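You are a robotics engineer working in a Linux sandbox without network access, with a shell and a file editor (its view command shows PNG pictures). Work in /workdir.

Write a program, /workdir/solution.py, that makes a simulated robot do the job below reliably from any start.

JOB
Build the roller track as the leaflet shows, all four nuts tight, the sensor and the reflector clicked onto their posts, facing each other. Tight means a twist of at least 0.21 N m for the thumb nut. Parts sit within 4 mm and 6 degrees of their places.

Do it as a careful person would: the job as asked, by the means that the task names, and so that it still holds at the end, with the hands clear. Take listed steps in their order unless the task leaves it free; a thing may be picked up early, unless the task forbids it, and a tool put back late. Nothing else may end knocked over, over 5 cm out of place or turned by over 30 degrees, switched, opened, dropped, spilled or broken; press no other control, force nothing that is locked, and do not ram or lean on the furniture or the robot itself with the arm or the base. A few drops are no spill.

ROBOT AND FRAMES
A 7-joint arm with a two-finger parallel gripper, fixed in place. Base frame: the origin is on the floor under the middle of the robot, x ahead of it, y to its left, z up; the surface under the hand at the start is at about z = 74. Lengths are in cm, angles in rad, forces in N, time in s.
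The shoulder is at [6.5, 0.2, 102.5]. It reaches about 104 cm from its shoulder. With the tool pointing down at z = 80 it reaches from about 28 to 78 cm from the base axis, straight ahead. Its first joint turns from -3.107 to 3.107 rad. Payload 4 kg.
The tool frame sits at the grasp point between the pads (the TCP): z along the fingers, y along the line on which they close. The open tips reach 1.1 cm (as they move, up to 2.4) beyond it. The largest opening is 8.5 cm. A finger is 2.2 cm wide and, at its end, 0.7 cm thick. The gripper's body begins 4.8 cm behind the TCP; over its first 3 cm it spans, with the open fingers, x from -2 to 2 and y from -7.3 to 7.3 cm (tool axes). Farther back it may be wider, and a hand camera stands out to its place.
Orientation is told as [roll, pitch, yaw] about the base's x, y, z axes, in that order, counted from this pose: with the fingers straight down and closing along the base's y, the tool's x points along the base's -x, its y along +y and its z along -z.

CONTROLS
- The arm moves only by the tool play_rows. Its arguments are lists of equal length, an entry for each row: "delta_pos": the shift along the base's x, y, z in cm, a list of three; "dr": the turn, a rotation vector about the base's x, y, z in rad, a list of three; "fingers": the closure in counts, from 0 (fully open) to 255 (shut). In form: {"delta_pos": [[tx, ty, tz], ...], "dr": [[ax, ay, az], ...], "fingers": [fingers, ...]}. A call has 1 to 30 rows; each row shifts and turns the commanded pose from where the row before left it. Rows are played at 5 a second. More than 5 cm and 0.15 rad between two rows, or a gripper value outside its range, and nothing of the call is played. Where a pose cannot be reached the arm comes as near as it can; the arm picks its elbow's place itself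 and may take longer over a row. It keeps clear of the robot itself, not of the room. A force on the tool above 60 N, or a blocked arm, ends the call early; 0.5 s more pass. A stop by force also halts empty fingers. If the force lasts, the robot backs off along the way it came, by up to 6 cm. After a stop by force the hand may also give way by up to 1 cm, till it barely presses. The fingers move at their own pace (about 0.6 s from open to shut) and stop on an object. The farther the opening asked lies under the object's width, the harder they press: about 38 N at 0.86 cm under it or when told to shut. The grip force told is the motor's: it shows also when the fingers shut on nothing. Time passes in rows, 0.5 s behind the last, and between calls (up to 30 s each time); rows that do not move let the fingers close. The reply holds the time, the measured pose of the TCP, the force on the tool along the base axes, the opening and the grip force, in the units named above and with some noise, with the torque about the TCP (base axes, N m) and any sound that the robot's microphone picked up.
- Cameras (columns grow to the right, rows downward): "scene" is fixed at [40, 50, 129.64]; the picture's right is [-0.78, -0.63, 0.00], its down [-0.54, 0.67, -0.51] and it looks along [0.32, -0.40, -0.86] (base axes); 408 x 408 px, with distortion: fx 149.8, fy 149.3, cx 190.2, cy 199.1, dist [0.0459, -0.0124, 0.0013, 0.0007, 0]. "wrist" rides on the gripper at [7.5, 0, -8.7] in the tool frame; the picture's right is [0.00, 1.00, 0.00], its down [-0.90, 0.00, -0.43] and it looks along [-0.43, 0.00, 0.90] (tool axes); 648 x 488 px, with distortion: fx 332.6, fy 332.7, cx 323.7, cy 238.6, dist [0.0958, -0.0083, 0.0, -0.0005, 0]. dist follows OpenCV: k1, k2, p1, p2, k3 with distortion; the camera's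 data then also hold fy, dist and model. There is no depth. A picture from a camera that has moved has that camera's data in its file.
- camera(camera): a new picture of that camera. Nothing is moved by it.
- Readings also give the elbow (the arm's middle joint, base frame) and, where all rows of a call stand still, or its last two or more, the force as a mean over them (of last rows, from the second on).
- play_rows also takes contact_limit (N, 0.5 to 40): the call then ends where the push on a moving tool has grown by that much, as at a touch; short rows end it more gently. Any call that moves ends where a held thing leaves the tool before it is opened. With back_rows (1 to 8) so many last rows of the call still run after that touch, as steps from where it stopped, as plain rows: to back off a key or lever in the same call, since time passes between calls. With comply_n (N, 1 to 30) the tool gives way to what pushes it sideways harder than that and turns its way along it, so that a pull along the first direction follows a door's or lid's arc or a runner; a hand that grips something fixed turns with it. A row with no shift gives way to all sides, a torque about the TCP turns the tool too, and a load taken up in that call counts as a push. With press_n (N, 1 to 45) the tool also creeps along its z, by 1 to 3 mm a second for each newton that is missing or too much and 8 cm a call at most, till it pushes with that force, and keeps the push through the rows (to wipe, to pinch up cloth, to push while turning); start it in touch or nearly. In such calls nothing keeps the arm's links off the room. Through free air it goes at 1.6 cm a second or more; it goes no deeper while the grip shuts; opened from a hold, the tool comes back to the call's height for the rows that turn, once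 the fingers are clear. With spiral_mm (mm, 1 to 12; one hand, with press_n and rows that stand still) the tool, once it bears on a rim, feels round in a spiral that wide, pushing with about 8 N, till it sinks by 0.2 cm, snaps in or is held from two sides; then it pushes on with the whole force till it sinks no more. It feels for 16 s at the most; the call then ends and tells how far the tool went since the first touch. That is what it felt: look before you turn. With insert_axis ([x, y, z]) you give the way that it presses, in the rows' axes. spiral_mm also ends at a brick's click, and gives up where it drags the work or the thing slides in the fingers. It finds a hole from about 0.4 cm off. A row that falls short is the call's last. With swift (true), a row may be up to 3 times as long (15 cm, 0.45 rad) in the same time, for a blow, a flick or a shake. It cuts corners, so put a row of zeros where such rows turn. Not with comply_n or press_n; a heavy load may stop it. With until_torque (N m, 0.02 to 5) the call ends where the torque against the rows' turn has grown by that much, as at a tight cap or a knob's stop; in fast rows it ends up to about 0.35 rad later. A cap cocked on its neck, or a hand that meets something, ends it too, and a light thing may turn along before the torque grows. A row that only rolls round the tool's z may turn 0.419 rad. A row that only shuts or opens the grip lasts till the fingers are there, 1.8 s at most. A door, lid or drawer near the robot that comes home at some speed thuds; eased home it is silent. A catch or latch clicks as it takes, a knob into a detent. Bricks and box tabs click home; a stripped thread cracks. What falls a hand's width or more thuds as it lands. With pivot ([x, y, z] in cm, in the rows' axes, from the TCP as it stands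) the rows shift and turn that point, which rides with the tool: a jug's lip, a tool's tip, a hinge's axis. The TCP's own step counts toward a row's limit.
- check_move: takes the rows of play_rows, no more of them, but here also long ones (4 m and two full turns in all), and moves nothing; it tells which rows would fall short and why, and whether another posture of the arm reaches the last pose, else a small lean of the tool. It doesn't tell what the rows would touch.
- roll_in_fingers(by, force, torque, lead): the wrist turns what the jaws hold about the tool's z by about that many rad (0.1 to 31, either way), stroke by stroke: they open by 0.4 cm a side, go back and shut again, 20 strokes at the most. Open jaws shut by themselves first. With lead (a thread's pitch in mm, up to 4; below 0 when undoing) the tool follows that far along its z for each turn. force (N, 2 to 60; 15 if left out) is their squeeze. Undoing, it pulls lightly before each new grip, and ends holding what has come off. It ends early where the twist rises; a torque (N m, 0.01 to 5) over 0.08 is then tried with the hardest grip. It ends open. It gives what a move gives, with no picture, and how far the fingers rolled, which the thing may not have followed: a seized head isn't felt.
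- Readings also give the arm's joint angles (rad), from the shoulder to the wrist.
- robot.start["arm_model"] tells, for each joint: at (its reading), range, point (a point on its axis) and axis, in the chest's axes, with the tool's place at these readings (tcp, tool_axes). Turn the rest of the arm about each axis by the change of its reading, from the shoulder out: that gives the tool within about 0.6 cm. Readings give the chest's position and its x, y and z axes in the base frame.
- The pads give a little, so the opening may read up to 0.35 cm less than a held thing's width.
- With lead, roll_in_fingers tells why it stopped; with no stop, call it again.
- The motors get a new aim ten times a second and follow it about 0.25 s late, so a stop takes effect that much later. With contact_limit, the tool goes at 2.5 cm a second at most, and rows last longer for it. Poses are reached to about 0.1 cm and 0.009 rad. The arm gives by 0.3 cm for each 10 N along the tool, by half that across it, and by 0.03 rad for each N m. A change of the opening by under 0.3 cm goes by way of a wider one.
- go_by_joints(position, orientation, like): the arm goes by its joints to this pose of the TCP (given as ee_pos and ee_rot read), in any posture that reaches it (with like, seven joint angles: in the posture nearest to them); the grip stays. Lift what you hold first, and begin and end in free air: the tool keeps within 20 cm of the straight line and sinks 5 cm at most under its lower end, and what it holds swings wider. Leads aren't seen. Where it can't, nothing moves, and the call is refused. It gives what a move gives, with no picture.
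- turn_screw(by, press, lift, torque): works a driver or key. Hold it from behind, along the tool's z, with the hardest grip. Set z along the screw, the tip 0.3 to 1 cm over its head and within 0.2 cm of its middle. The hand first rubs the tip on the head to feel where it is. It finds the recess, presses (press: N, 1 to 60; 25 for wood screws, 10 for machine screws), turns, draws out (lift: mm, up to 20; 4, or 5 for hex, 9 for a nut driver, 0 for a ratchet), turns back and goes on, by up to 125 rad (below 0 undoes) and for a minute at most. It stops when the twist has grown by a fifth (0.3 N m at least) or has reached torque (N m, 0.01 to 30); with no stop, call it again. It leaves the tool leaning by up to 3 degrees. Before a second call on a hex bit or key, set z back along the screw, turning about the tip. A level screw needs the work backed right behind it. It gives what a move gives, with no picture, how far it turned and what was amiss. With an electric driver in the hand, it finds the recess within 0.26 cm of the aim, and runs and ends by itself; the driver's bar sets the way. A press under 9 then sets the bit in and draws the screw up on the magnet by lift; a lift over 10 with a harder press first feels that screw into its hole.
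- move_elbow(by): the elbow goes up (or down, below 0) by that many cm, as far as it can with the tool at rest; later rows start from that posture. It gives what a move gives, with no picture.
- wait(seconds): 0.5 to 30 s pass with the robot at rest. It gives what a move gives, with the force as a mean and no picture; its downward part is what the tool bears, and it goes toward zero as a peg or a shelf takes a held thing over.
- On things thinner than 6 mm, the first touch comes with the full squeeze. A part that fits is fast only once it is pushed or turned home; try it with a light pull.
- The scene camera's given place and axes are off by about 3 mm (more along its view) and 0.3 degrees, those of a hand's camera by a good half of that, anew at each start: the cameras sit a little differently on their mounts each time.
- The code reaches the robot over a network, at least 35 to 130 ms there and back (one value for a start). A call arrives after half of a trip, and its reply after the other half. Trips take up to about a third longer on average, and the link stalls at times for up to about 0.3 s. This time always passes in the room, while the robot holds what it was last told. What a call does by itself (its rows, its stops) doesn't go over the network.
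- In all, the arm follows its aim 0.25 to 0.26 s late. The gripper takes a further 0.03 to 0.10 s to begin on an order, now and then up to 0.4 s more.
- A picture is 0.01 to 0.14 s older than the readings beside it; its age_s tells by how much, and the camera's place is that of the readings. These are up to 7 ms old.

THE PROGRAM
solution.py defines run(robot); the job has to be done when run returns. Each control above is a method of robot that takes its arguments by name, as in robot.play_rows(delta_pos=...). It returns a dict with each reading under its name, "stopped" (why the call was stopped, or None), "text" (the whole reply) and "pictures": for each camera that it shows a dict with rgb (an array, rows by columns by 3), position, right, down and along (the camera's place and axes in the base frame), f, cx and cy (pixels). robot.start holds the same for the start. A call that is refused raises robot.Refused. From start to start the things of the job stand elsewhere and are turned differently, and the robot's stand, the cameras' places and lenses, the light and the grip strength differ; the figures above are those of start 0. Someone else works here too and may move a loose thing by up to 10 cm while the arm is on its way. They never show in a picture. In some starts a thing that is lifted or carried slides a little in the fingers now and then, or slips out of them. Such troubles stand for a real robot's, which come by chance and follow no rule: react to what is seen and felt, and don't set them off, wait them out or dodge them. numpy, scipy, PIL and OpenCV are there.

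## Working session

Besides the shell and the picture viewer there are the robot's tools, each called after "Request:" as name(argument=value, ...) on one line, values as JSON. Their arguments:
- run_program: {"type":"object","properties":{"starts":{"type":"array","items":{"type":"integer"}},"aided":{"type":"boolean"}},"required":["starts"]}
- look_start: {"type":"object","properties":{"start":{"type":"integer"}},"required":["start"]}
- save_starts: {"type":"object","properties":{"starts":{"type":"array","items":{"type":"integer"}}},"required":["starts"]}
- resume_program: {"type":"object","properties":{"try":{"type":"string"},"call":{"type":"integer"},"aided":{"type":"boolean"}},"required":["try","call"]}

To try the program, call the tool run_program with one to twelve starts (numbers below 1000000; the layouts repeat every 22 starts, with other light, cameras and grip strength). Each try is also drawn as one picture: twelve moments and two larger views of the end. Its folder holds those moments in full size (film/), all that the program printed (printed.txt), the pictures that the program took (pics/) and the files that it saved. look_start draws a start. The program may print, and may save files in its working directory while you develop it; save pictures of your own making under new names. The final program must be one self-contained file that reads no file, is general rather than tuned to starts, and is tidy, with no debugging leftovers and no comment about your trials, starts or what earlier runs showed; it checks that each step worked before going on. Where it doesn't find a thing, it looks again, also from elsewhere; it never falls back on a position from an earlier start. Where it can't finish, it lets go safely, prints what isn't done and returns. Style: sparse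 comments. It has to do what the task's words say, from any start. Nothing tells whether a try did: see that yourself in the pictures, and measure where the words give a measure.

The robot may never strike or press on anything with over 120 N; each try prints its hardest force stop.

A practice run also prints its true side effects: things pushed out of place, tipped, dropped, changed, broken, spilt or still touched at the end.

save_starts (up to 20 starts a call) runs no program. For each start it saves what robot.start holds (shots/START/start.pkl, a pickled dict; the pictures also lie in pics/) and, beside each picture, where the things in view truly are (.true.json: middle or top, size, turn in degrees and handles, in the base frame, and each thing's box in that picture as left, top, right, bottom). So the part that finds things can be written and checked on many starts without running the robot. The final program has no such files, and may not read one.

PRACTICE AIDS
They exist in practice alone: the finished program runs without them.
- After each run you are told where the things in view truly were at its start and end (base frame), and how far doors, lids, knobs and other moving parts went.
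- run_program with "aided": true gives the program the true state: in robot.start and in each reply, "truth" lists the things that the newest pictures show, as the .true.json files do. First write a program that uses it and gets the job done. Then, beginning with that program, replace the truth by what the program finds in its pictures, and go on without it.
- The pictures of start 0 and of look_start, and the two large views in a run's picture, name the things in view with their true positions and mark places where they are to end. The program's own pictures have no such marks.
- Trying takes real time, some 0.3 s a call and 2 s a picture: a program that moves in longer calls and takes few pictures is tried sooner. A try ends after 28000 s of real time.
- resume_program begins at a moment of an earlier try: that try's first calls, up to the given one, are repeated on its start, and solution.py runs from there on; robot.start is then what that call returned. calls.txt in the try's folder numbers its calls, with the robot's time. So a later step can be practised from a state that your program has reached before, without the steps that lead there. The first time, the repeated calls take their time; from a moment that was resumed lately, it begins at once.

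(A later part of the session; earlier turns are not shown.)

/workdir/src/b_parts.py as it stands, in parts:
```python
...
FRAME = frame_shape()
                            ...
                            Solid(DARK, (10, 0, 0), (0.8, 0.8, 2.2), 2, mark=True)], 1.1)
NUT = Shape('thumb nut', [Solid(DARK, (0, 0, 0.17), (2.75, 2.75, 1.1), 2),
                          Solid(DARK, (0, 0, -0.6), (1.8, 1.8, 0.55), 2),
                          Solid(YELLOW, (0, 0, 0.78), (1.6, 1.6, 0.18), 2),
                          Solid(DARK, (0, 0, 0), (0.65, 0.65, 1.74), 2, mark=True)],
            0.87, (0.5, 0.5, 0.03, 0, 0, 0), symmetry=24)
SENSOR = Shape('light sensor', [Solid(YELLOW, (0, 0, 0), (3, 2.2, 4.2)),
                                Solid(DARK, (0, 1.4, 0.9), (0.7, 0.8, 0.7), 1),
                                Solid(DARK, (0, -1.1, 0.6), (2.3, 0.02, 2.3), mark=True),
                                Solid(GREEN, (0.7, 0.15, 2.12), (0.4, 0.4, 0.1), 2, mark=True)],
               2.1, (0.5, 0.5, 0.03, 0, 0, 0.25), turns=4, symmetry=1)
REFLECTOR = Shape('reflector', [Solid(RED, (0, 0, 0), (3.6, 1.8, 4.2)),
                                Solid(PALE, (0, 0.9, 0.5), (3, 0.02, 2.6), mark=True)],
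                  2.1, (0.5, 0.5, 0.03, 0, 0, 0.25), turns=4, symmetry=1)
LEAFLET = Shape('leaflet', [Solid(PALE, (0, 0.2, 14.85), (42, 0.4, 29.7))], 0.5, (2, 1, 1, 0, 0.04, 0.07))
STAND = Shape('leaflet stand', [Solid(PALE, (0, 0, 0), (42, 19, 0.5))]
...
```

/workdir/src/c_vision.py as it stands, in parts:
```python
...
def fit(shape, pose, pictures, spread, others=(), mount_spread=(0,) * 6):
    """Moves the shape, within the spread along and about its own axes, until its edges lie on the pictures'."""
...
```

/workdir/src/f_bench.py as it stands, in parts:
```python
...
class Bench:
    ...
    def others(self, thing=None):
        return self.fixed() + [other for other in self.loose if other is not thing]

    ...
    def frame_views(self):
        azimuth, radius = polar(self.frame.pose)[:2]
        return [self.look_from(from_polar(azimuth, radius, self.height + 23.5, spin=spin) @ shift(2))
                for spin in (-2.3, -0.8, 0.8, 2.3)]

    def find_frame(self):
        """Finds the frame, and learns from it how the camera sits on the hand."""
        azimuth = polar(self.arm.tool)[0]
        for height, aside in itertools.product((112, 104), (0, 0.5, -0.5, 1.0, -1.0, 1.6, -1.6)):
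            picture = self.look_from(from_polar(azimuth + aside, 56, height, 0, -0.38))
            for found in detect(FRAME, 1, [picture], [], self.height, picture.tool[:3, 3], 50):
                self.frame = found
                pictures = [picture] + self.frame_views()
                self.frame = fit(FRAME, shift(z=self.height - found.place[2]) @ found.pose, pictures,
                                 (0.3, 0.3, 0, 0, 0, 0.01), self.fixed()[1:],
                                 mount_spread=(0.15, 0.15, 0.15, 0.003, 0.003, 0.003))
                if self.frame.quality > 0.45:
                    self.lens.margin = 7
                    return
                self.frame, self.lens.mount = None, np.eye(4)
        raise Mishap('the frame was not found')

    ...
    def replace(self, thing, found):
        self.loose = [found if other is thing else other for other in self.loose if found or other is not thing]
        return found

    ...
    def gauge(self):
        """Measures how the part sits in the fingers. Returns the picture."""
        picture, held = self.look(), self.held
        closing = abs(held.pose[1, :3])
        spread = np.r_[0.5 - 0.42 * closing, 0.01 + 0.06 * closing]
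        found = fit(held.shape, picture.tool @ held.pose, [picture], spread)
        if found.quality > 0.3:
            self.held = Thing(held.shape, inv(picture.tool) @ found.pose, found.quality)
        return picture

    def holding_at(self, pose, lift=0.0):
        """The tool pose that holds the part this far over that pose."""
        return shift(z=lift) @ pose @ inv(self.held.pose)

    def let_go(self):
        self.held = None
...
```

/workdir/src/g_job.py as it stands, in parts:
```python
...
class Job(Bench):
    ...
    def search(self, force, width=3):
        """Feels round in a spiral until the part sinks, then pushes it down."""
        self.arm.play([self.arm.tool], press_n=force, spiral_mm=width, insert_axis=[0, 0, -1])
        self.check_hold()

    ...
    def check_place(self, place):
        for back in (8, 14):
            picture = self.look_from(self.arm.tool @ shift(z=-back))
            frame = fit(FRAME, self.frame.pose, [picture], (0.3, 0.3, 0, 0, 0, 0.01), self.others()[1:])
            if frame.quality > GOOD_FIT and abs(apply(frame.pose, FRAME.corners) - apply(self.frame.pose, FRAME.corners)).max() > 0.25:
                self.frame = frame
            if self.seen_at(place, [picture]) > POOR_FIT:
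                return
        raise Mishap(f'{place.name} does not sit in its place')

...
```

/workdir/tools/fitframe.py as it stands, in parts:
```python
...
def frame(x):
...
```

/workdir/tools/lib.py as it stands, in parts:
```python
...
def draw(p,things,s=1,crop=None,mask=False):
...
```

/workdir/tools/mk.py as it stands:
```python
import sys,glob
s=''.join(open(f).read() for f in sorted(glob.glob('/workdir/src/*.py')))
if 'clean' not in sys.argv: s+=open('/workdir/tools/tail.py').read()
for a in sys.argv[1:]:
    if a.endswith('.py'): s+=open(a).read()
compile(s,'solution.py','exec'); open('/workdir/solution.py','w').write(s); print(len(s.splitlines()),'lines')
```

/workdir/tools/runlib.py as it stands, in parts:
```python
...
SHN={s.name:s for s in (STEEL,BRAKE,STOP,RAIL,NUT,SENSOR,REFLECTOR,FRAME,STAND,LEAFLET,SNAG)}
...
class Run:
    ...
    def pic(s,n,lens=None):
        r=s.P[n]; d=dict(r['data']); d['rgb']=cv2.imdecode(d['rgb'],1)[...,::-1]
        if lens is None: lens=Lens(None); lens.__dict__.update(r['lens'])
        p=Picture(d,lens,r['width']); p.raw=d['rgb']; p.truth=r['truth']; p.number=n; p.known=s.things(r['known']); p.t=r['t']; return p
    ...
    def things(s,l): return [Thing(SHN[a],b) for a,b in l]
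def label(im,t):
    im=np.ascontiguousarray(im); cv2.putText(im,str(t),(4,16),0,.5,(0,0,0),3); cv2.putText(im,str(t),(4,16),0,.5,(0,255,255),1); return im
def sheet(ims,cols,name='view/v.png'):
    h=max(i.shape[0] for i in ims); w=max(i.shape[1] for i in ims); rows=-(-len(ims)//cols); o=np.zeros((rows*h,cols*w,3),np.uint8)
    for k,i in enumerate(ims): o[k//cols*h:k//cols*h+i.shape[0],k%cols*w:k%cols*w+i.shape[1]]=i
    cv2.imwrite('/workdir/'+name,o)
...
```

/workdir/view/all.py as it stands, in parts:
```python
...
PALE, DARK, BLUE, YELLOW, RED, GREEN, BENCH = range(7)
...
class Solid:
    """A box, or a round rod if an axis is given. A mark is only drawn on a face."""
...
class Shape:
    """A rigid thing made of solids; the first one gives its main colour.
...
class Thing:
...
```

View /workdir/runs/014_start1/film.png

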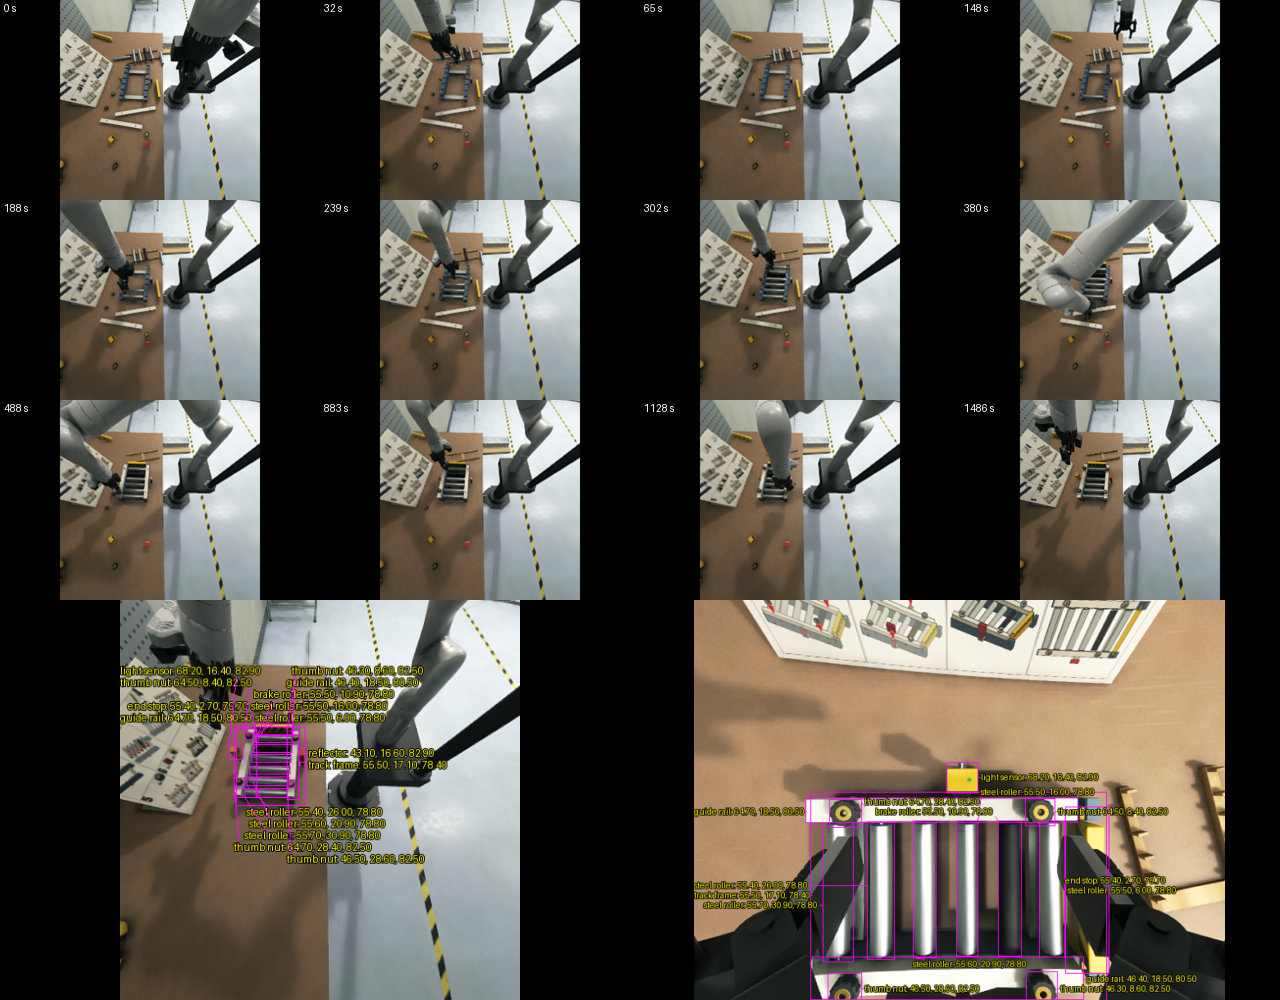

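```bash
cd /workdir; cp solution.py view/sol_014.py; awk '/======== rail 2/{p=1} p{print} /======== nut 1/{exit}' runs/014_start1/log.txt | cut -c1-330 | tail -24;  awk '/======== nut 4/{p=1} p{print} /======== reflector/{exit}' runs/014_start1/log.txt | cut -c1-330 | tail -13
```

```text
  463.5   fit align frame pic [56] q 0.42 [55.43, 16.99, 74.0] moved [-0.01, -0.05, 0.0] [0.0, 0.0, 0.002] err [-0.07, -0.11, 0.0] yaw -91.0 tilt 0
  464.5    .227 play_rows [0.16, -0.15, -1.3, 1]  [64.69, 28.22, 86.36] F [1.9, -0.7, 0.1] Mz 0.0 w 2.73 j3/7 0.038 0.08  
  465.3    .228 play_rows [-0.14, 0.07, -0.06, 1]  [64.58, 28.23, 86.19] F [-0.3, -0.8, -0.7] Mz -0.04 w 2.73 j3/7 0.037 0.087  
  466.1    .229 play_rows [-0.02, 0.03, 0.06, 1]  [64.58, 28.22, 86.21] F [0.0, -0.8, -0.7] Mz -0.01 w 2.73 j3/7 0.037 0.087  
  466.8    .230 play_rows [-0.02, 0.03, 0.04, 1]  [64.5, 28.23, 86.31] F [0.9, -0.2, -0.3] Mz 0.02 w 2.73 j3/7 0.037 0.087  
  467.6    .231 play_rows [0.02, 0.03, -0.01, 1]  [64.58, 28.23, 86.3] F [0.4, 0.1, -1.0] Mz -0.01 w 2.73 j3/7 0.037 0.087  
  469.8    .232 play_rows [-0.03, 0.06, -1.3, 7] {'contact_limit': 3} [64.6, 28.32, 85.06] F [0.1, -0.2, 0.2] Mz 0.01 w 2.73 j3/7 0.038 0.079 stopped in row 7: TOUCH 
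  487.0    .233 play_rows [0.0, 0.0, 0.0, 1] {'press_n': 6, 'spiral_mm': 3, 'insert_axis': [0, 0, -1]} [64.6, 28.32, 85.03] F [-8.0, -3.3, 8.1] Mz -0.04 w 2.73 j3/7 0.037 0.056  {'the tool went since the first touch': [0.0, 0.0, -0.03]}
  488.4    .234 play_rows [0.0, 0.0, 0.0, 1]  [64.6, 28.33, 85.02] F [-0.9, 0.5, -0.2] Mz 0.01 w 3.64 j3/7 0.037 0.054  
  489.1    .235 play_rows [-0.08, -0.01, 0.0, 1]  [64.78, 28.33, 84.61] F [-0.6, 0.5, 0.7] Mz 0.0 w 3.64 j3/7 0.035 0.052  
  489.9    .236 play_rows [-0.26, -0.01, 0.41, 1]  [64.57, 28.34, 85.06] F [-0.2, -0.1, 0.0] Mz -0.01 w 3.64 j3/7 0.037 0.054  
  551.1    .237 roll_in_f  {'by': 15, 'force': 15, 'torque': 0.3, 'lead': 1} [64.79, 28.47, 84.81] F [0.9, -0.8, -0.3] Mz 0.02 w 4.13 j3/7 0.431 -2.211  {'fingers rolled': 14.992, 'strokes': 6}
  621.3    .238 roll_in_f  {'by': 15, 'force': 15, 'torque': 0.3, 'lead': 1} [64.77, 28.36, 84.59] F [1.0, -0.2, 0.1] Mz 0.0 w 4.13 j3/7 0.251 -1.567  {'fingers rolled': 14.992, 'strokes': 6}
  670.9    .239 roll_in_f  {'by': 15, 'force': 15, 'torque': 0.3, 'lead': 1} [64.73, 28.38, 84.51] F [-0.3, -0.1, 0.1] Mz -0.01 w 4.13 j3/7 -0.023 -0.339 the twist at the wrist rose to the torque asked for {'fingers rolled': 7.889, 'strokes': 5}
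  671.8    .240 play_rows [0.0, 0.0, 0.0, 1]  [64.73, 28.38, 84.51] F [0.8, 0.4, 0.0] Mz 0.1 w 2.65 j3/7 -0.023 -0.337  
  672.9    .241 play_rows [0.0, 0.0, 0.0, 13] {'until_torque': 0.25} [64.73, 28.38, 84.51] F [0.1, -0.3, -0.1] Mz -0.01 w 2.65 j3/7 -0.021 -0.344 stopped in row 3: the torque grew by the amount asked; the commanded pose is now the measured one 
  672.9 > screw_on True gap None 
  673.8    .242 play_rows [0.0, 0.0, 0.0, 1]  [64.73, 28.38, 84.52] F [0.1, 0.7, -0.3] Mz -0.02 w 3.63 j3/7 -0.021 -0.344  
  675.4    .243 play_rows [0.0, 0.0, 4.0, 5]  [64.63, 28.39, 88.56] F [0.4, -0.3, -0.5] Mz 0.01 w 3.63 j3/7 -0.021 -0.346  
  677.8    .244 play_rows [0.23, -0.03, 8.0, 7]  [64.86, 28.57, 96.6] F [0.5, 0.1, -0.1] Mz 0.01 w 8.53 j3/7 -0.016 -0.347  
  677.8   pic 57
  677.8   fit check_place frame pic [57] q 0.45 [55.43, 17.03, 74.0] moved [-0.05, -0.05, 0.0] [0.0, 0.0, 0.001] err [-0.07, -0.07, 0.0] yaw -91.0 tilt 0
  677.8   fit seen_at thumb nut pic [57] q 0.75 [64.67, 28.34, 82.39] moved [-0.04, 0.07, -0.03] [0.0, 0.0, 0.0] err [-0.03, -0.06, -0.11] yaw -159.0 tilt 0
  677.8 > mount ======== nut 1
 1407.1    .378 play_rows [0.09, 0.01, 0.09, 1]  [43.35, 16.49, 86.77] F [0.1, -0.7, -0.4] Mz 0.01 w 3.61 j3/7 -0.028 -0.424  
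 1408.5    .379 play_rows [0.0, -0.01, -0.97, 5] {'contact_limit': 4.0} [43.34, 16.55, 86.39] F [-0.1, -0.5, 0.4] Mz 0.0 w 3.61 j3/7 -0.028 -0.426 stopped in row 4: TOUCH 
 1415.4    .380 play_rows [0.0, 0.0, 0.0, 1] {'press_n': 20, 'spiral_mm': 3, 'insert_axis': [0, 0, -1]} [43.15, 16.61, 85.21] F [1.0, 0.0, 1.5] Mz 0.0 w 3.61 j3/7 -0.03 -0.428 stopped in row 1: it sank and bears again, or is held from two sides; the commanded pose is now the measured one {'the tool went since the first touch': [
 1416.1    .381 play_rows [0.0, 0.0, 0.0, 1]  [43.16, 16.61, 85.21] F [0.0, 0.1, 0.1] Mz 0.0 w 3.61 j3/7 -0.03 -0.428  
 1417.4    .382 play_rows [0.0, 0.0, 0.8, 10] {'contact_limit': 4} [43.16, 16.61, 85.21] F [-0.6, 0.8, 0.6] Mz 0.02 w 3.61 j3/7 -0.03 -0.428 stopped in row 3: TOUCH 
 1417.4 > click_on True gap -0.29 snap
 1418.8    .383 play_rows [0.0, 0.0, 0.0, 1]  [43.2, 16.63, 85.24] F [0.1, -0.3, 0.4] Mz 0.02 w 4.4 j3/7 -0.03 -0.428  
 1420.4    .384 play_rows [0.0, 0.0, 4.0, 5]  [43.29, 16.72, 89.33] F [-0.6, -0.1, 0.1] Mz 0.0 w 4.4 j3/7 -0.031 -0.426  
 1422.8    .385 play_rows [0.14, -0.0, 8.0, 7]  [43.29, 16.62, 97.4] F [-0.6, 0.0, -0.6] Mz -0.01 w 8.51 j3/7 -0.033 -0.422  
 1422.8   pic 80
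 1422.8   fit check_place frame pic [80] q 0.19 [55.44, 17.01, 74.0] moved [-0.02, -0.05, 0.0] [0.0, 0.0, -0.0] err [-0.06, -0.09, 0.0] yaw -91.0 tilt 0
 1422.8   fit seen_at reflector pic [80] q 0.71 [43.04, 16.56, 82.89] moved [-0.06, -0.04, -0.01] [0.0, -0.0, 0.0] err [-0.06, -0.04, -0.01] yaw -91.0 tilt 0
 1422.8 > mount ======== reflector
```

```bash
cd /workdir && cat > tools/summ.py <<'EOF'
import sys,re,glob,os
for d in sorted(sum((glob.glob('/workdir/runs/'+a) for a in sys.argv[1:] if a[0]!='-'),[])):
    L=open(d+'/log.txt').read().splitlines(); print('##',os.path.basename(d)); cur=[]
    for l in L:
        m=re.match(r'\s*([\d.]+)\s+fit (\w+) (.*?) pic .*? q ([\d.]+) (\[.*?\]) moved (\[.*?\]) (\[.*?\])(?: err (\[.*?\]))?',l)
        if m:
            t,who,sh,q,p,mv,rot,err=m.groups(); mv=max(map(abs,eval(mv)))
            cur.append({'pick':'p','gauge':'g','align':'a','check_place':'f','seen_at':'s'}.get(who,who)+q[1:]+('(m%.1f)'%mv if mv>.3 else ''))
        elif '> inspect' in l: cur.append('i'+re.search(r' q([\d.]+)',l)[1][1:])
        elif '> pick' in l: cur.append('c'+re.search(r'cost ([\d.]+)',l)[1])
        elif 'spiral_mm' in l:
            w=re.search(r"first touch': (\[.*?\])",l); cur.append('SP'+(w[1].replace(' ','') if w else '')+('' if 'it sank' in l else '?')+('snap' if 'snap' in l else ''))
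        elif 'roll_in_f' in l: cur.append('R%.0f'%float(re.search(r"rolled': ([-\d.]+)",l)[1])+('T' if 'twist' in l else '')+('!'+l[l.find('j3/7')+20:][:70] if re.search('nothing|crack',l) else ''))
        elif 'until_torque' in l: cur.append('UT' if 'torque grew' in l else 'ut?')
        elif re.search('> (lay_in|click_on|screw_on)',l): cur.append(' '.join(l.split()[3:]).replace('gap ','').replace('None','').replace('True','ok').replace('snap','').strip())
        elif '> put_down' in l: cur.append('PUT')
        elif '> survey' in l: cur.append('SURVEY')
        elif '!!' in l or 'REFUSED' in l or 'Error' in l: cur.append('\n    '+l.strip()[:110]+'\n     ')
        elif '========' in l:
            s=' '.join(cur)
            if '-q' not in sys.argv or re.search(r'!|PUT|False|ut\?|Error',s): print('%5s %-9s'%(l.split()[0].split('.')[0],l.split('======== ')[1]),s)
            cur=[]
        if 'heard' in l and 'snap' not in l: cur.append('HEARD '+re.search(r"heard': '(.*?)'",l)[1])
    if cur: print('  rest',' '.join(cur))
EOF
python tools/summ.py 014_*; ls -l --time-style=full-iso runs/014_start1 view/sol_014.py src/g_job.py | cut -c30-; cat runs/014_start1/printed.txt | head; grep -A17 "> survey" runs/014_start5/log.txt | cut -c1-120
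```

```text
## 014_start1
  141 roller 1  find_frame.61 SURVEY i.37 p.37 c0.3 g.71 a.39 ok 0.16 f.51 s.58
  187 roller 2  i.51 p.43 
    154.7 !! pick something is in the way of the fingers at the steel roller
      i.51 p.41 c0.3 g.69 a.51 ok 0.07 f.47 s.53
  217 roller 3  i.79 p.48 c0.4 g.74 a.45 ok 0.04 f.50 s.53
  248 roller 4  i.58 p.40 c0.1 g.73 a.60 ok 0.09 f.55 s.54
  280 roller 5  i.88 p.71 c0.1 g.67 a.49 ok -0.03 f.59 s.53
  311 roller 6  i.48 p.34 c2.4 g.58 a.39 ok 0.04 f.62 s.32
  366 end stop  i.88 p.79 c0.1 g.96 a.54 SP[-0.21,0.2,-0.03]? ok -0.07 f.55 s.90
  397 rail 1    i.98 p.92 c1.2 g.81 a.61 ok 0.1 f.44 s.88
  445 rail 2    i.94 p.92 c2.1 g.84 a.43 SP[-0.16,-0.04,-0.08]? ok 0.01 f.36 s.94
  677 nut 1     i.70 p.32 c0.0 g.61 a.42 SP[0.0,0.0,-0.03]? R15 R15 R8T UT ok f.45 s.75
  890 nut 2     i.69 p.62 c0.4 g.57 a.42 SP[0.24,-0.18,-0.77] R15 R14 R9T UT ok f.48 s.80
 1130 nut 3     i.81 p.63 c2.4 g.61(m0.4) PUT i.71 p.56 c0.0 g.60 a.23 SP[-0.32,0.1,-0.7] R15 R14 R9T UT ok f.33(m0.6) s.79
 1367 nut 4     i.79 p.89 c5.5 g.56 PUT i.72 p.42 c0.0 g.72 a.37 SP[-0.33,-0.03,-0.71] R15 R14 R9T UT ok f.50 s.72
 1422 reflector i.73 p.75 c1.1 g.74(m0.3) a.33 SP[-0.2,0.06,-1.18]snap ok -0.29 f.19 s.71
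 1483 sensor    i.47 p.63 c1.9 g.57 a.23 SP[-0.18,0.03,-0.12]snap ok -0.07 f.18 s.77
## 014_start5
  143 roller 1  find_frame.64 SURVEY i.62 p.35 c0.5 g.75 a.43 ok 0.06 f.54 s.62
  193 roller 2  i.60 p.42 c0.4 g.75 a.50 SP[-0.37,-0.07,-0.11]? ok -0.09 f.53 s.64
  228 roller 3  i.83 p.57 c0.4 g.76 a.51 ok -0.02 f.57 s.59
  262 roller 4  i.66 p.51 c1.2 g.83 a.35 ok 0.0 f.55 s.55
  296 roller 5  i.86 p.74 c0.1 g.70 a.53 ok -0.02 f.64 s.61
  325 roller 6  i.70 p.45 c1.2 g.53 a.41 ok -0.02 f.56 s.36
  363 end stop  i.95 p.83 c0.1 g.94 a.48 SP[-0.15,-0.01,-0.74] False 1.03 g.93 a.51 ok 0.11 f.62 s.91
  409 rail 1    i.93 p.97 c2.5 g.77 a.60 SP[0.09,-0.22,-3.5] ok 0.03 f.45 s.90
  448 rail 2    i.96 p.89 c2.2 g.84 a.46 SP[-0.25,-0.09,-3.51] ok 0.12 f.38 s.88
  672 nut 1     i.73 p.65 c0.2 g.68 a.36 SP[-0.08,-0.19,-0.7] R15 R15 R8T UT ok f.48 s.75
  897 nut 2     i.73 p.66 c0.2 g.61 a.44 SP[0.08,-0.01,-0.05] R15 R15 R8T UT ok f.48 s.73
 1113 nut 3     i.69 p.61 c0.0 g.66 a.30 SP[-0.27,-0.15,-0.68] R15 R13 R10T UT ok f.29 s.84
 1358 nut 4     i.81 p.58 c2.4 g.65 PUT i.72 p.64 c0.0 g.66 a.40 SP[-0.22,-0.04,-0.69] R15 R14 R10T UT ok f.47 s.81
 1416 reflector i.90 p.82 c2.9 g.64 a.47 SP[-0.36,-0.09,-1.18]snap ok -0.05 f.22 s.87
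 1460 sensor    i.63 p.65 c0.8 g.43 a.58 SP[0.0,-0.01,-0.09]snap ok -0.18 f.28(m0.7) s.80
4 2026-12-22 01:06:37.984031014 +0000 src/g_job.py
0 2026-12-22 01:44:27.028977596 +0000 view/sol_014.py



9052 1970-01-01 00:00:00.000000000 +0000 calls.txt
4096 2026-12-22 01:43:46.848107831 +0000 film
6724 1970-01-01 00:00:00.000000000 +0000 film.png
0294 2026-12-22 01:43:04.116106358 +0000 fits.pkl
5933 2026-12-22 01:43:05.316106399 +0000 log.txt
2288 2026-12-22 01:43:03.738978025 +0000 pics
5064 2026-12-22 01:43:03.884106350 +0000 pics.pkl
  96 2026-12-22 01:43:05.316106399 +0000 printed.txt
4170 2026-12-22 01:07:04.109817305 +0000 solution.py
roller 2: something is in the way of the fingers at the steel roller
The roller track is built.
   78.4 > survey 
          leaflet stand q1.00 [96.0, 6.05, 74.65] yaw -94 
          guide rail q0.83 [56.03, 23.22, 75.1] yaw 5 err [0.03, 0.02, 0.0] yaw 5.0 tilt 0
          guide rail q0.82 [59.84, 28.38, 75.1] yaw 0 err [-0.06, 0.08, 0.0] yaw 0.0 tilt 0
          end stop q0.79 [45.28, 5.29, 76.73] yaw 114 err [-0.02, -0.01, 0.03] yaw 24.0 tilt 0
          steel roller q0.64 [78.86, -26.68, 76.4] yaw 87 err [-0.04, 0.02, 0.0] yaw -93.0 tilt 0
          steel roller q0.64 [72.81, -36.15, 75.86] yaw 87 err [0.01, -0.05, -0.14] yaw 87.0 tilt 6
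          steel roller q0.60 [56.91, -25.38, 76.4] yaw 87 err [0.01, 0.12, 0.0] yaw -93.0 tilt 0
          steel roller q0.59 [45.25, -15.11, 75.25] yaw 92 err [-0.05, -0.01, 0.05] yaw 92.0 tilt 0
          steel roller q0.58 [67.87, -26.16, 76.4] yaw 87 err [-0.03, -0.06, 0.0] yaw -93.0 tilt 0
          brake roller q0.72 [62.4, -25.78, 76.4] yaw 87 err [-0.0, 0.02, 0.0] yaw -93.0 tilt 0
          light sensor q0.48 [75.65, 23.43, 76.09] yaw -126 err [-0.09, 0.03, -0.01] yaw -127.0 tilt 0
          reflector q0.93 [49.99, 52.72, 76.1] yaw 130 err [-0.01, -0.08, -0.0] yaw 131.0 tilt 0
          thumb nut q0.71 [64.48, 34.89, 74.87] yaw 0 err [-0.02, -0.01, -0.03] yaw -65.0 tilt 0
          thumb nut q0.68 [78.63, 29.65, 74.87] yaw 0 err [-0.07, 0.05, -0.03] yaw 85.0 tilt 0
          thumb nut q0.66 [47.12, 37.47, 74.87] yaw 0 err [0.02, -0.03, -0.03] yaw 139.0 tilt 0
          thumb nut q0.65 [49.63, 43.37, 74.87] yaw 0 err [-0.07, -0.03, -0.03] yaw -144.0 tilt 0
  114.4    .32 play_rows [0.38, -67.1, -20.77, 27]  [45.21, -15.04, 92.43] F [-0.4, -0.1, -0.5] Mz 0.02 w 8.51 j3/7 0.73
```

```bash
cd /workdir
grep -h "fit gauge \(thumb\|light\|refl\)\|fit align\|spiral_mm\|fit pick \(thumb\|light\|refl\)" runs/014_start*/log.txt | grep -A2 "gauge \(thumb\|light\|refl\)\|pick" | sed 's/play_rows.*-1\]}//; s/Mz.*since//' | cut -c1-170
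```

```text
  454.7   fit pick thumb nut pic [55] q 0.32 [44.25, 55.81, 74.87] moved [0.03, -0.03, -0.0] [0.0, 0.0, 0.0] err [-0.05, -0.09, -0.03] yaw -88.0 tilt 0
  463.5   fit gauge thumb nut pic [56] q 0.61 [64.34, 28.37, 85.44] moved [-0.06, -0.04, -0.17] [0.002, -0.0, -0.0] err [-0.16, -0.13, -0.16] yaw -134.0 tilt 0
  463.5   fit align frame pic [56] q 0.42 [55.43, 16.99, 74.0] moved [-0.01, -0.05, 0.0] [0.0, 0.0, 0.002] err [-0.07, -0.11, 0.0] yaw -91.0 tilt 0
  487.0    .233  [64.6, 28.32, 85.03] F [-8.0, -3.3, 8.1]  the first touch': [0.0, 0.0, -0.03]}
  684.6   fit pick thumb nut pic [59] q 0.62 [73.18, 28.11, 74.87] moved [0.0, -0.01, -0.0] [0.0, 0.0, 0.0] err [-0.02, -0.09, -0.03] yaw 47.0 tilt 0
  694.3   fit gauge thumb nut pic [60] q 0.57 [64.58, 7.78, 85.78] moved [-0.08, 0.03, -0.15] [-0.005, 0.01, -0.0] err [-0.12, -0.12, -0.12] yaw 31.0 tilt 2
  694.3   fit align frame pic [60] q 0.42 [55.42, 17.03, 74.0] moved [-0.05, -0.06, 0.0] [0.0, 0.0, -0.001] err [-0.08, -0.07, 0.0] yaw -91.0 tilt 0
  702.8    .260  [64.17, 8.3, 84.73] F [0.6, -0.3, -0.2]  the first touch': [0.24, -0.18, -0.77]}
  900.9   fit pick thumb nut pic [63] q 0.63 [75.46, 39.12, 74.86] moved [0.0, 0.01, -0.0] [0.0, 0.0, 0.0] err [-0.04, -0.08, -0.04] yaw 108.0 tilt 0
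  909.9   fit gauge thumb nut pic [64] q 0.61 [59.82, 40.03, 77.17] moved [-0.07, 0.01, -0.38] [-0.006, 0.006, 0.0] err [-0.18, -0.17, -0.33] yaw 108.0 tilt 0
  922.4   fit pick thumb nut pic [66] q 0.56 [60.26, 39.86, 74.87] moved [0.0, -0.01, -0.0] [0.0, 0.0, -0.0] err [-0.04, -0.04, -0.03] yaw 108.0 tilt 0
  933.0   fit gauge thumb nut pic [67] q 0.60 [46.52, 28.49, 85.37] moved [-0.07, 0.03, -0.17] [-0.003, 0.008, 0.0] err [-0.18, -0.11, -0.13] yaw 106.0 tilt 1
  933.0   fit align frame pic [67] q 0.23 [55.44, 17.01, 74.0] moved [-0.02, -0.05, 0.0] [0.0, 0.0, 0.001] err [-0.06, -0.09, 0.0] yaw -91.0 tilt 0
  944.3    .305  [46.45, 28.55, 85.06] F [0.9, -0.9, 0.3]  the first touch': [-0.32, 0.1, -0.7]}
 1141.8   fit pick thumb nut pic [70] q 0.89 [61.28, 72.54, 74.86] moved [-0.01, -0.0, -0.0] [0.0, 0.0, 0.0] err [-0.02, -0.06, -0.04] yaw 80.0 tilt 0
 1150.9   fit gauge thumb nut pic [71] q 0.56 [51.77, 49.92, 77.09] moved [0.03, 0.17, -0.27] [-0.008, 0.003, -0.0] err [-0.03, -0.08, -0.31] yaw 40.0 tilt 1
 1164.8   fit pick thumb nut pic [73] q 0.42 [52.25, 49.83, 74.87] moved [0.02, -0.05, -0.0] [0.0, 0.0, -0.0] err [-0.05, -0.07, -0.03] yaw 40.0 tilt 0
 1174.8   fit gauge thumb nut pic [74] q 0.72 [46.19, 8.44, 85.62] moved [-0.03, -0.12, -0.28] [-0.017, 0.0, 0.0] err [-0.31, -0.06, -0.28] yaw 4.0 tilt 0
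 1174.8   fit align frame pic [74] q 0.37 [55.44, 17.04, 74.0] moved [-0.06, -0.05, 0.0] [0.0, 0.0, -0.001] err [-0.06, -0.06, 0.0] yaw -91.0 tilt 0
 1183.7    .350  [46.19, 8.56, 85.04] F [1.3, -1.0, 0.8]  the first touch': [-0.33, -0.03, -0.71]}
 1392.5   fit pick reflector pic [78] q 0.75 [43.64, 60.91, 76.1] moved [-0.06, -0.13, -0.0] [0.0, 0.0, 0.008] err [0.04, 0.01, -0.0] yaw 177.0 tilt 0
 1405.3   fit gauge reflector pic [79] q 0.74 [42.75, 16.5, 85.45] moved [-0.05, -0.28, -0.31] [-0.009, 0.001, -0.001] err [-0.25, -0.1, -0.25] yaw -91.0 tilt 0
 1405.3   fit align frame pic [79] q 0.33 [55.46, 17.01, 74.0] moved [-0.03, -0.02, 0.0] [0.0, 0.0, 0.0] err [-0.04, -0.09, 0.0] yaw -91.0 tilt 0
 1415.4    .380  [43.15, 16.61, 85.21] F [1.0, 0.0, 1.5]  the first touch': [-0.2, 0.06, -1.18], 'heard': 'snap'}
 1459.8   fit pick light sensor pic [89] q 0.63 [65.68, 58.9, 76.1] moved [-0.07, -0.01, -0.0] [0.0, 0.0, 0.001] err [-0.0, -0.05, -0.0] yaw -41.0 tilt 0
 1471.2   fit gauge light sensor pic [90] q 0.57 [67.76, 15.93, 85.67] moved [-0.05, 0.02, -0.04] [0.037, -0.002, -0.0] err [-0.11, -0.07, -0.03] yaw -90.0 tilt 0
 1471.2   fit align frame pic [90] q 0.23 [55.41, 16.97, 74.0] moved [0.01, -0.07, 0.0] [0.0, 0.0, -0.001] err [-0.09, -0.13, 0.0] yaw -91.0 tilt 0
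 1476.5    .415  [67.23, 16.37, 85.02] F [-0.3, -0.5, 0.9]  the first touch': [-0.18, 0.03, -0.12], 'heard': 'snap'}
--
  461.5   fit pick thumb nut pic [53] q 0.65 [49.67, 43.33, 74.87] moved [0.0, -0.03, -0.0] [0.0, 0.0, 0.0] err [-0.03, -0.07, -0.03] yaw -144.0 tilt 0
  470.8   fit gauge thumb nut pic [54] q 0.68 [76.88, 13.09, 85.42] moved [-0.06, -0.18, -0.18] [0.009, 0.009, 0.0] err [-0.12, -0.01, -0.18] yaw -176.0 tilt 1
  470.8   fit align frame pic [54] q 0.36 [67.68, 1.9, 74.0] moved [-0.01, -0.08, 0.0] [0.0, 0.0, 0.0] err [-0.12, 0.0, 0.0] yaw -91.0 tilt 0
  478.1    .217  [76.93, 13.04, 84.88] F [0.3, 0.2, 0.5]  the first touch': [-0.08, -0.19, -0.7]}
  679.8   fit pick thumb nut pic [57] q 0.66 [64.49, 34.85, 74.87] moved [-0.01, -0.01, -0.0] [0.0, 0.0, 0.0] err [-0.01, -0.05, -0.03] yaw -65.0 tilt 0
  689.1   fit gauge thumb nut pic [58] q 0.61 [76.44, -6.91, 85.51] moved [-0.07, -0.13, -0.08] [0.001, -0.004, -0.0] err [-0.06, -0.01, -0.09] yaw -96.0 tilt 0
  689.1   fit align frame pic [58] q 0.44 [67.72, 1.91, 74.0] moved [-0.02, -0.04, 0.0] [0.0, 0.0, 0.0] err [-0.08, 0.01, 0.0] yaw -91.0 tilt 0
  704.7    .243  [76.68, -6.93, 84.86] F [-0.6, 0.2, -0.8]  the first touch': [0.08, -0.01, -0.05]}
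  906.4   fit pick thumb nut pic [61] q 0.61 [47.13, 37.47, 74.87] moved [-0.01, 0.0, -0.0] [0.0, 0.0, 0.0] err [0.03, -0.03, -0.03] yaw 139.0 tilt 0
  914.1   fit gauge thumb nut pic [62] q 0.66 [58.79, 13.4, 85.58] moved [-0.14, -0.24, -0.05] [-0.004, -0.005, -0.0] err [-0.11, 0.0, -0.12] yaw 107.0 tilt 1
  914.1   fit align frame pic [62] q 0.30 [67.75, 1.91, 74.0] moved [-0.02, -0.01, 0.0] [0.0, 0.0, -0.0] err [-0.05, 0.01, 0.0] yaw -91.0 tilt 0
  922.3    .266  [58.99, 13.52, 85.03] F [1.4, -0.7, -0.4]  the first touch': [-0.27, -0.15, -0.68]}
 1121.1   fit pick thumb nut pic [65] q 0.58 [78.64, 29.61, 74.87] moved [-0.03, -0.04, -0.0] [0.0, 0.0, 0.0] err [-0.06, 0.01, -0.03] yaw 85.0 tilt 0
 1129.2   fit gauge thumb nut pic [66] q 0.65 [67.95, 26.01, 77.17] moved [-0.05, -0.14, -0.25] [0.011, -0.004, -0.0] err [-0.05, -0.09, -0.23] yaw 69.0 tilt 1
 1142.0   fit pick thumb nut pic [68] q 0.64 [68.07, 26.08, 74.87] moved [-0.0, 0.01, -0.0] [0.0, 0.0, 0.0] err [-0.03, -0.02, -0.03] yaw 69.0 tilt 0
 1150.7   fit gauge thumb nut pic [69] q 0.66 [58.75, -6.63, 85.46] moved [-0.02, -0.14, -0.04] [0.013, 0.002, -0.0] err [-0.05, -0.03, -0.04] yaw 39.0 tilt 1
 1150.7   fit align frame pic [69] q 0.40 [67.74, 1.91, 74.0] moved [-0.03, -0.02, 0.0] [0.0, 0.0, -0.001] err [-0.06, 0.01, 0.0] yaw -91.0 tilt 0
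 1166.4    .305  [58.4, -6.45, 84.97] F [0.2, -0.1, 0.4]  the first touch': [-0.22, -0.04, -0.69]}
 1377.8   fit pick reflector pic [72] q 0.82 [50.09, 52.84, 76.1] moved [-0.02, -0.02, -0.0] [0.0, 0.0, 0.009] err [0.09, 0.04, -0.0] yaw 131.0 tilt 0
 1398.2   fit gauge reflector pic [73] q 0.64 [55.39, 1.58, 85.75] moved [0.05, -0.21, -0.07] [0.014, -0.001, 0.0] err [-0.21, -0.02, -0.05] yaw -91.0 tilt 0
 1398.2   fit align frame pic [73] q 0.47 [67.75, 1.92, 74.0] moved [-0.03, -0.01, 0.0] [0.0, 0.0, 0.0] err [0.05, 0.02, 0.0] yaw -91.0 tilt 0
 1409.4    .339  [55.84, 1.58, 84.99] F [0.5, 1.0, 0.7]  the first touch': [-0.36, -0.09, -1.18], 'heard': 'snap'}
 1437.0   fit pick light sensor pic [77] q 0.65 [75.6, 23.48, 76.09] moved [-0.03, -0.05, 0.0] [0.0, 0.0, -0.036] err [-0.14, 0.08, -0.01] yaw -127.0 tilt 0
 1447.5   fit gauge light sensor pic [78] q 0.43 [80.04, 1.07, 85.56] moved [0.05, -0.11, -0.18] [0.004, -0.003, -0.002] err [-0.13, -0.04, -0.14] yaw -92.0 tilt 0
 1447.5   fit align frame pic [78] q 0.58 [67.56, 1.88, 74.0] moved [0.01, -0.19, 0.0] [0.0, 0.0, -0.001] err [-0.14, -0.02, 0.0] yaw -91.0 tilt 0
 1452.9    .363  [79.86, 1.03, 85.2] F [0.1, 0.5, 1.7]  the first touch': [0.0, -0.01, -0.09], 'heard': 'snap'}
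```

```bash
cd /workdir && cat > tools/crops.py <<'EOF'
# crops.py RUN "[pics]" scale cols [margin] : crop around first fit of each picture
from runlib import *
ims=[]
for spec in sys.argv[1].split(';'):
    name,ns=spec.split(':'); R=Run(name)
    for n in eval('['+ns+']'):
        p=R.pic(n); F=[f for f in R.F if n in f['pics']]; f=F[-1] if F[0]['shape']=='frame' else F[0]
        ims.append(label(draw(p,[Thing(SHN[f['shape']],f['found'])]+R.things(f['others'])[:0],float(sys.argv[2]),crop=int(sys.argv[4]) if len(sys.argv)>4 else 20),f"{name[-7:]} {n} {f['who']}"))
sheet(ims,int(sys.argv[3]))
EOF
OMP_NUM_THREADS=1 python tools/crops.py "014_start1:55,56,74,79;014_start5:54,62,73,78" 2.6 4
```

```text
(no output)
```

View /workdir/view/v.png

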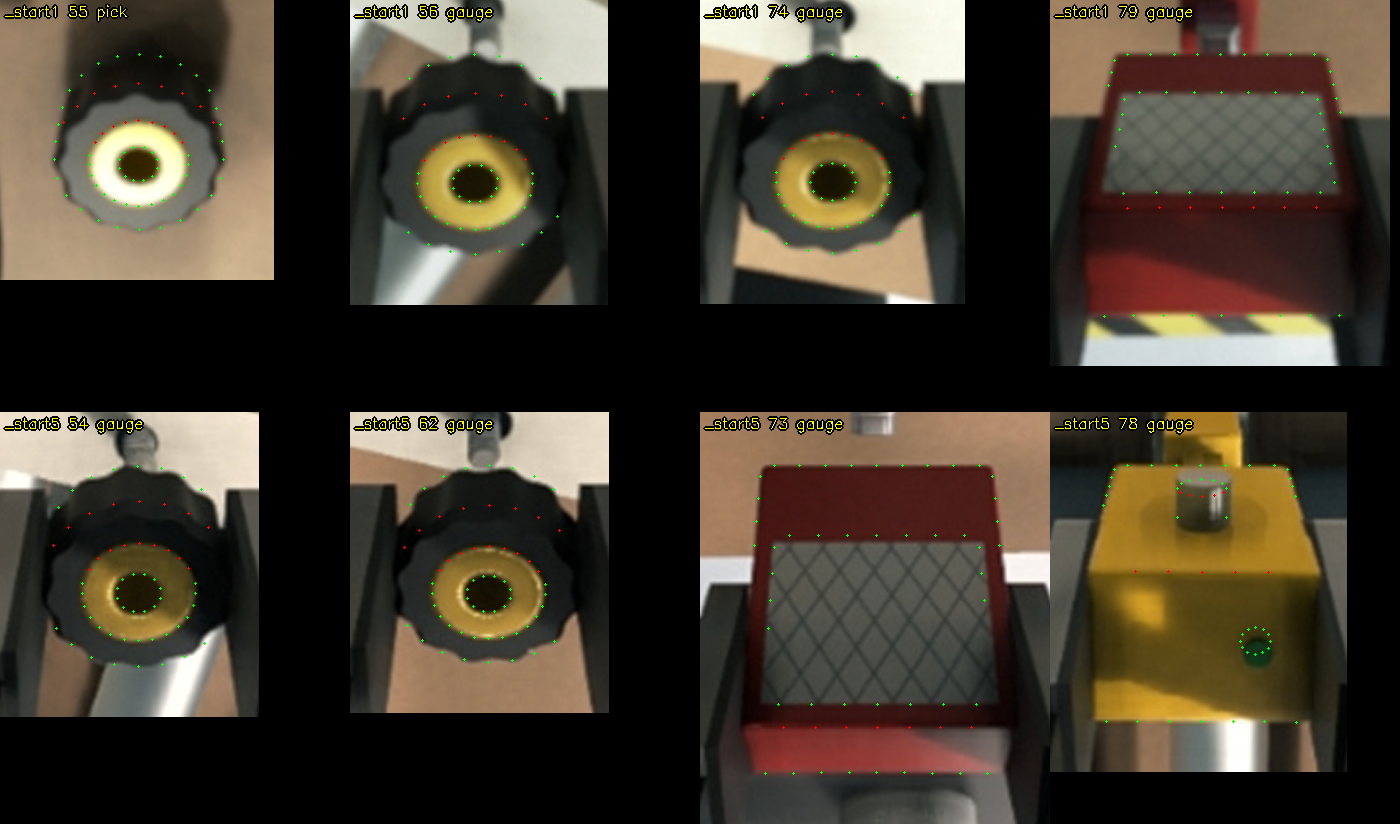

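```bash
cd /workdir && cat > tools/ed.py <<'EOF'
def sub(f,a,b,n=1):
    f='/workdir/'+f; s=open(f).read(); assert a in s,(f,a); assert n==0 or s.count(a)==1,('many',f,a); open(f,'w').write(s.replace(a,b))
def cut(f,a,b,new):
    "replace from a up to (not including) b"
    f='/workdir/'+f; s=open(f).read(); i=s.index(a); j=s.index(b,i+1) if b else len(s); open(f,'w').write(s[:i]+new+s[j:])
EOF
cd tools && python - <<'EOF'
from ed import *
f='src/f_bench.py'
sub(f,'''        if found.quality > 0.3:
            self.held = Thing(held.shape, inv(picture.tool) @ found.pose, found.quality)
        return picture
''','''        if found.quality > 0.3:
            pose = inv(picture.tool) @ found.pose
            moved, sight = pose[:3, 3] - held.place, held.place - self.lens.on_tool[:3, 3]
            depth = sight * (moved @ sight) / (sight @ sight)
            if held.shape in SMALL_PARTS and norm(moved - depth) < 0.18 and norm(depth) < 0.55:
                pose[:3, 3] -= depth  # the grip tells a small part's distance better than the picture
            self.held = Thing(held.shape, pose, found.quality)
        return picture
''')
sub(f,'''    def find_frame(self):''','''    def check_frame(self, picture):
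        """Measures the frame anew if it fits the picture clearly better elsewhere."""
        still, moved = (fit(FRAME, self.frame.pose, [picture], (way, way, 0, 0, 0, way / 30), self.others()[1:])
                        for way in (0.05, 0.5))
        if moved.quality > still.quality + 0.08 and norm(moved.pose - still.pose) > 0.2:
            self.frame = fit(FRAME, moved.pose, self.frame_views(), (0.4, 0.4, 0, 0, 0, 0.015), self.others()[1:])

    def find_frame(self):''')
f='src/g_job.py'
cut(f,"            frame = fit(FRAME, self.frame.pose, [picture], (0.3","            if self.seen_at","            self.check_frame(picture)\n")
f='src/b_parts.py'
sub(f,"LEAFLET = Shape(","SMALL_PARTS = (NUT, SENSOR, REFLECTOR)\nLEAFLET = Shape(")
sub(f,"Solid(DARK, (0, 1.4, 0.9)","Solid(PALE, (0, 1.4, 0.9)")
sub(f,"(2.75, 2.75, 1.1)","(2.68, 2.68, 1.1)")
sub(f,"(3, 0.02, 2.6)","(3.15, 0.02, 2.6)")
EOF
cd .. && sed -i "s/'check_place':'f'/'check_frame':'f','<genexpr>':'f'/; s/fit (\\\\w+) /fit (\\\\S+) /" tools/summ.py && grep -n "fit (" tools/summ.py | cut -c1-80 && python tools/mk.py
```

```text
5:        m=re.match(r'\s*([\d.]+)\s+fit (\S+) (.*?) pic .*? q ([\d.]+) (\[.*?\]
1276 lines
```

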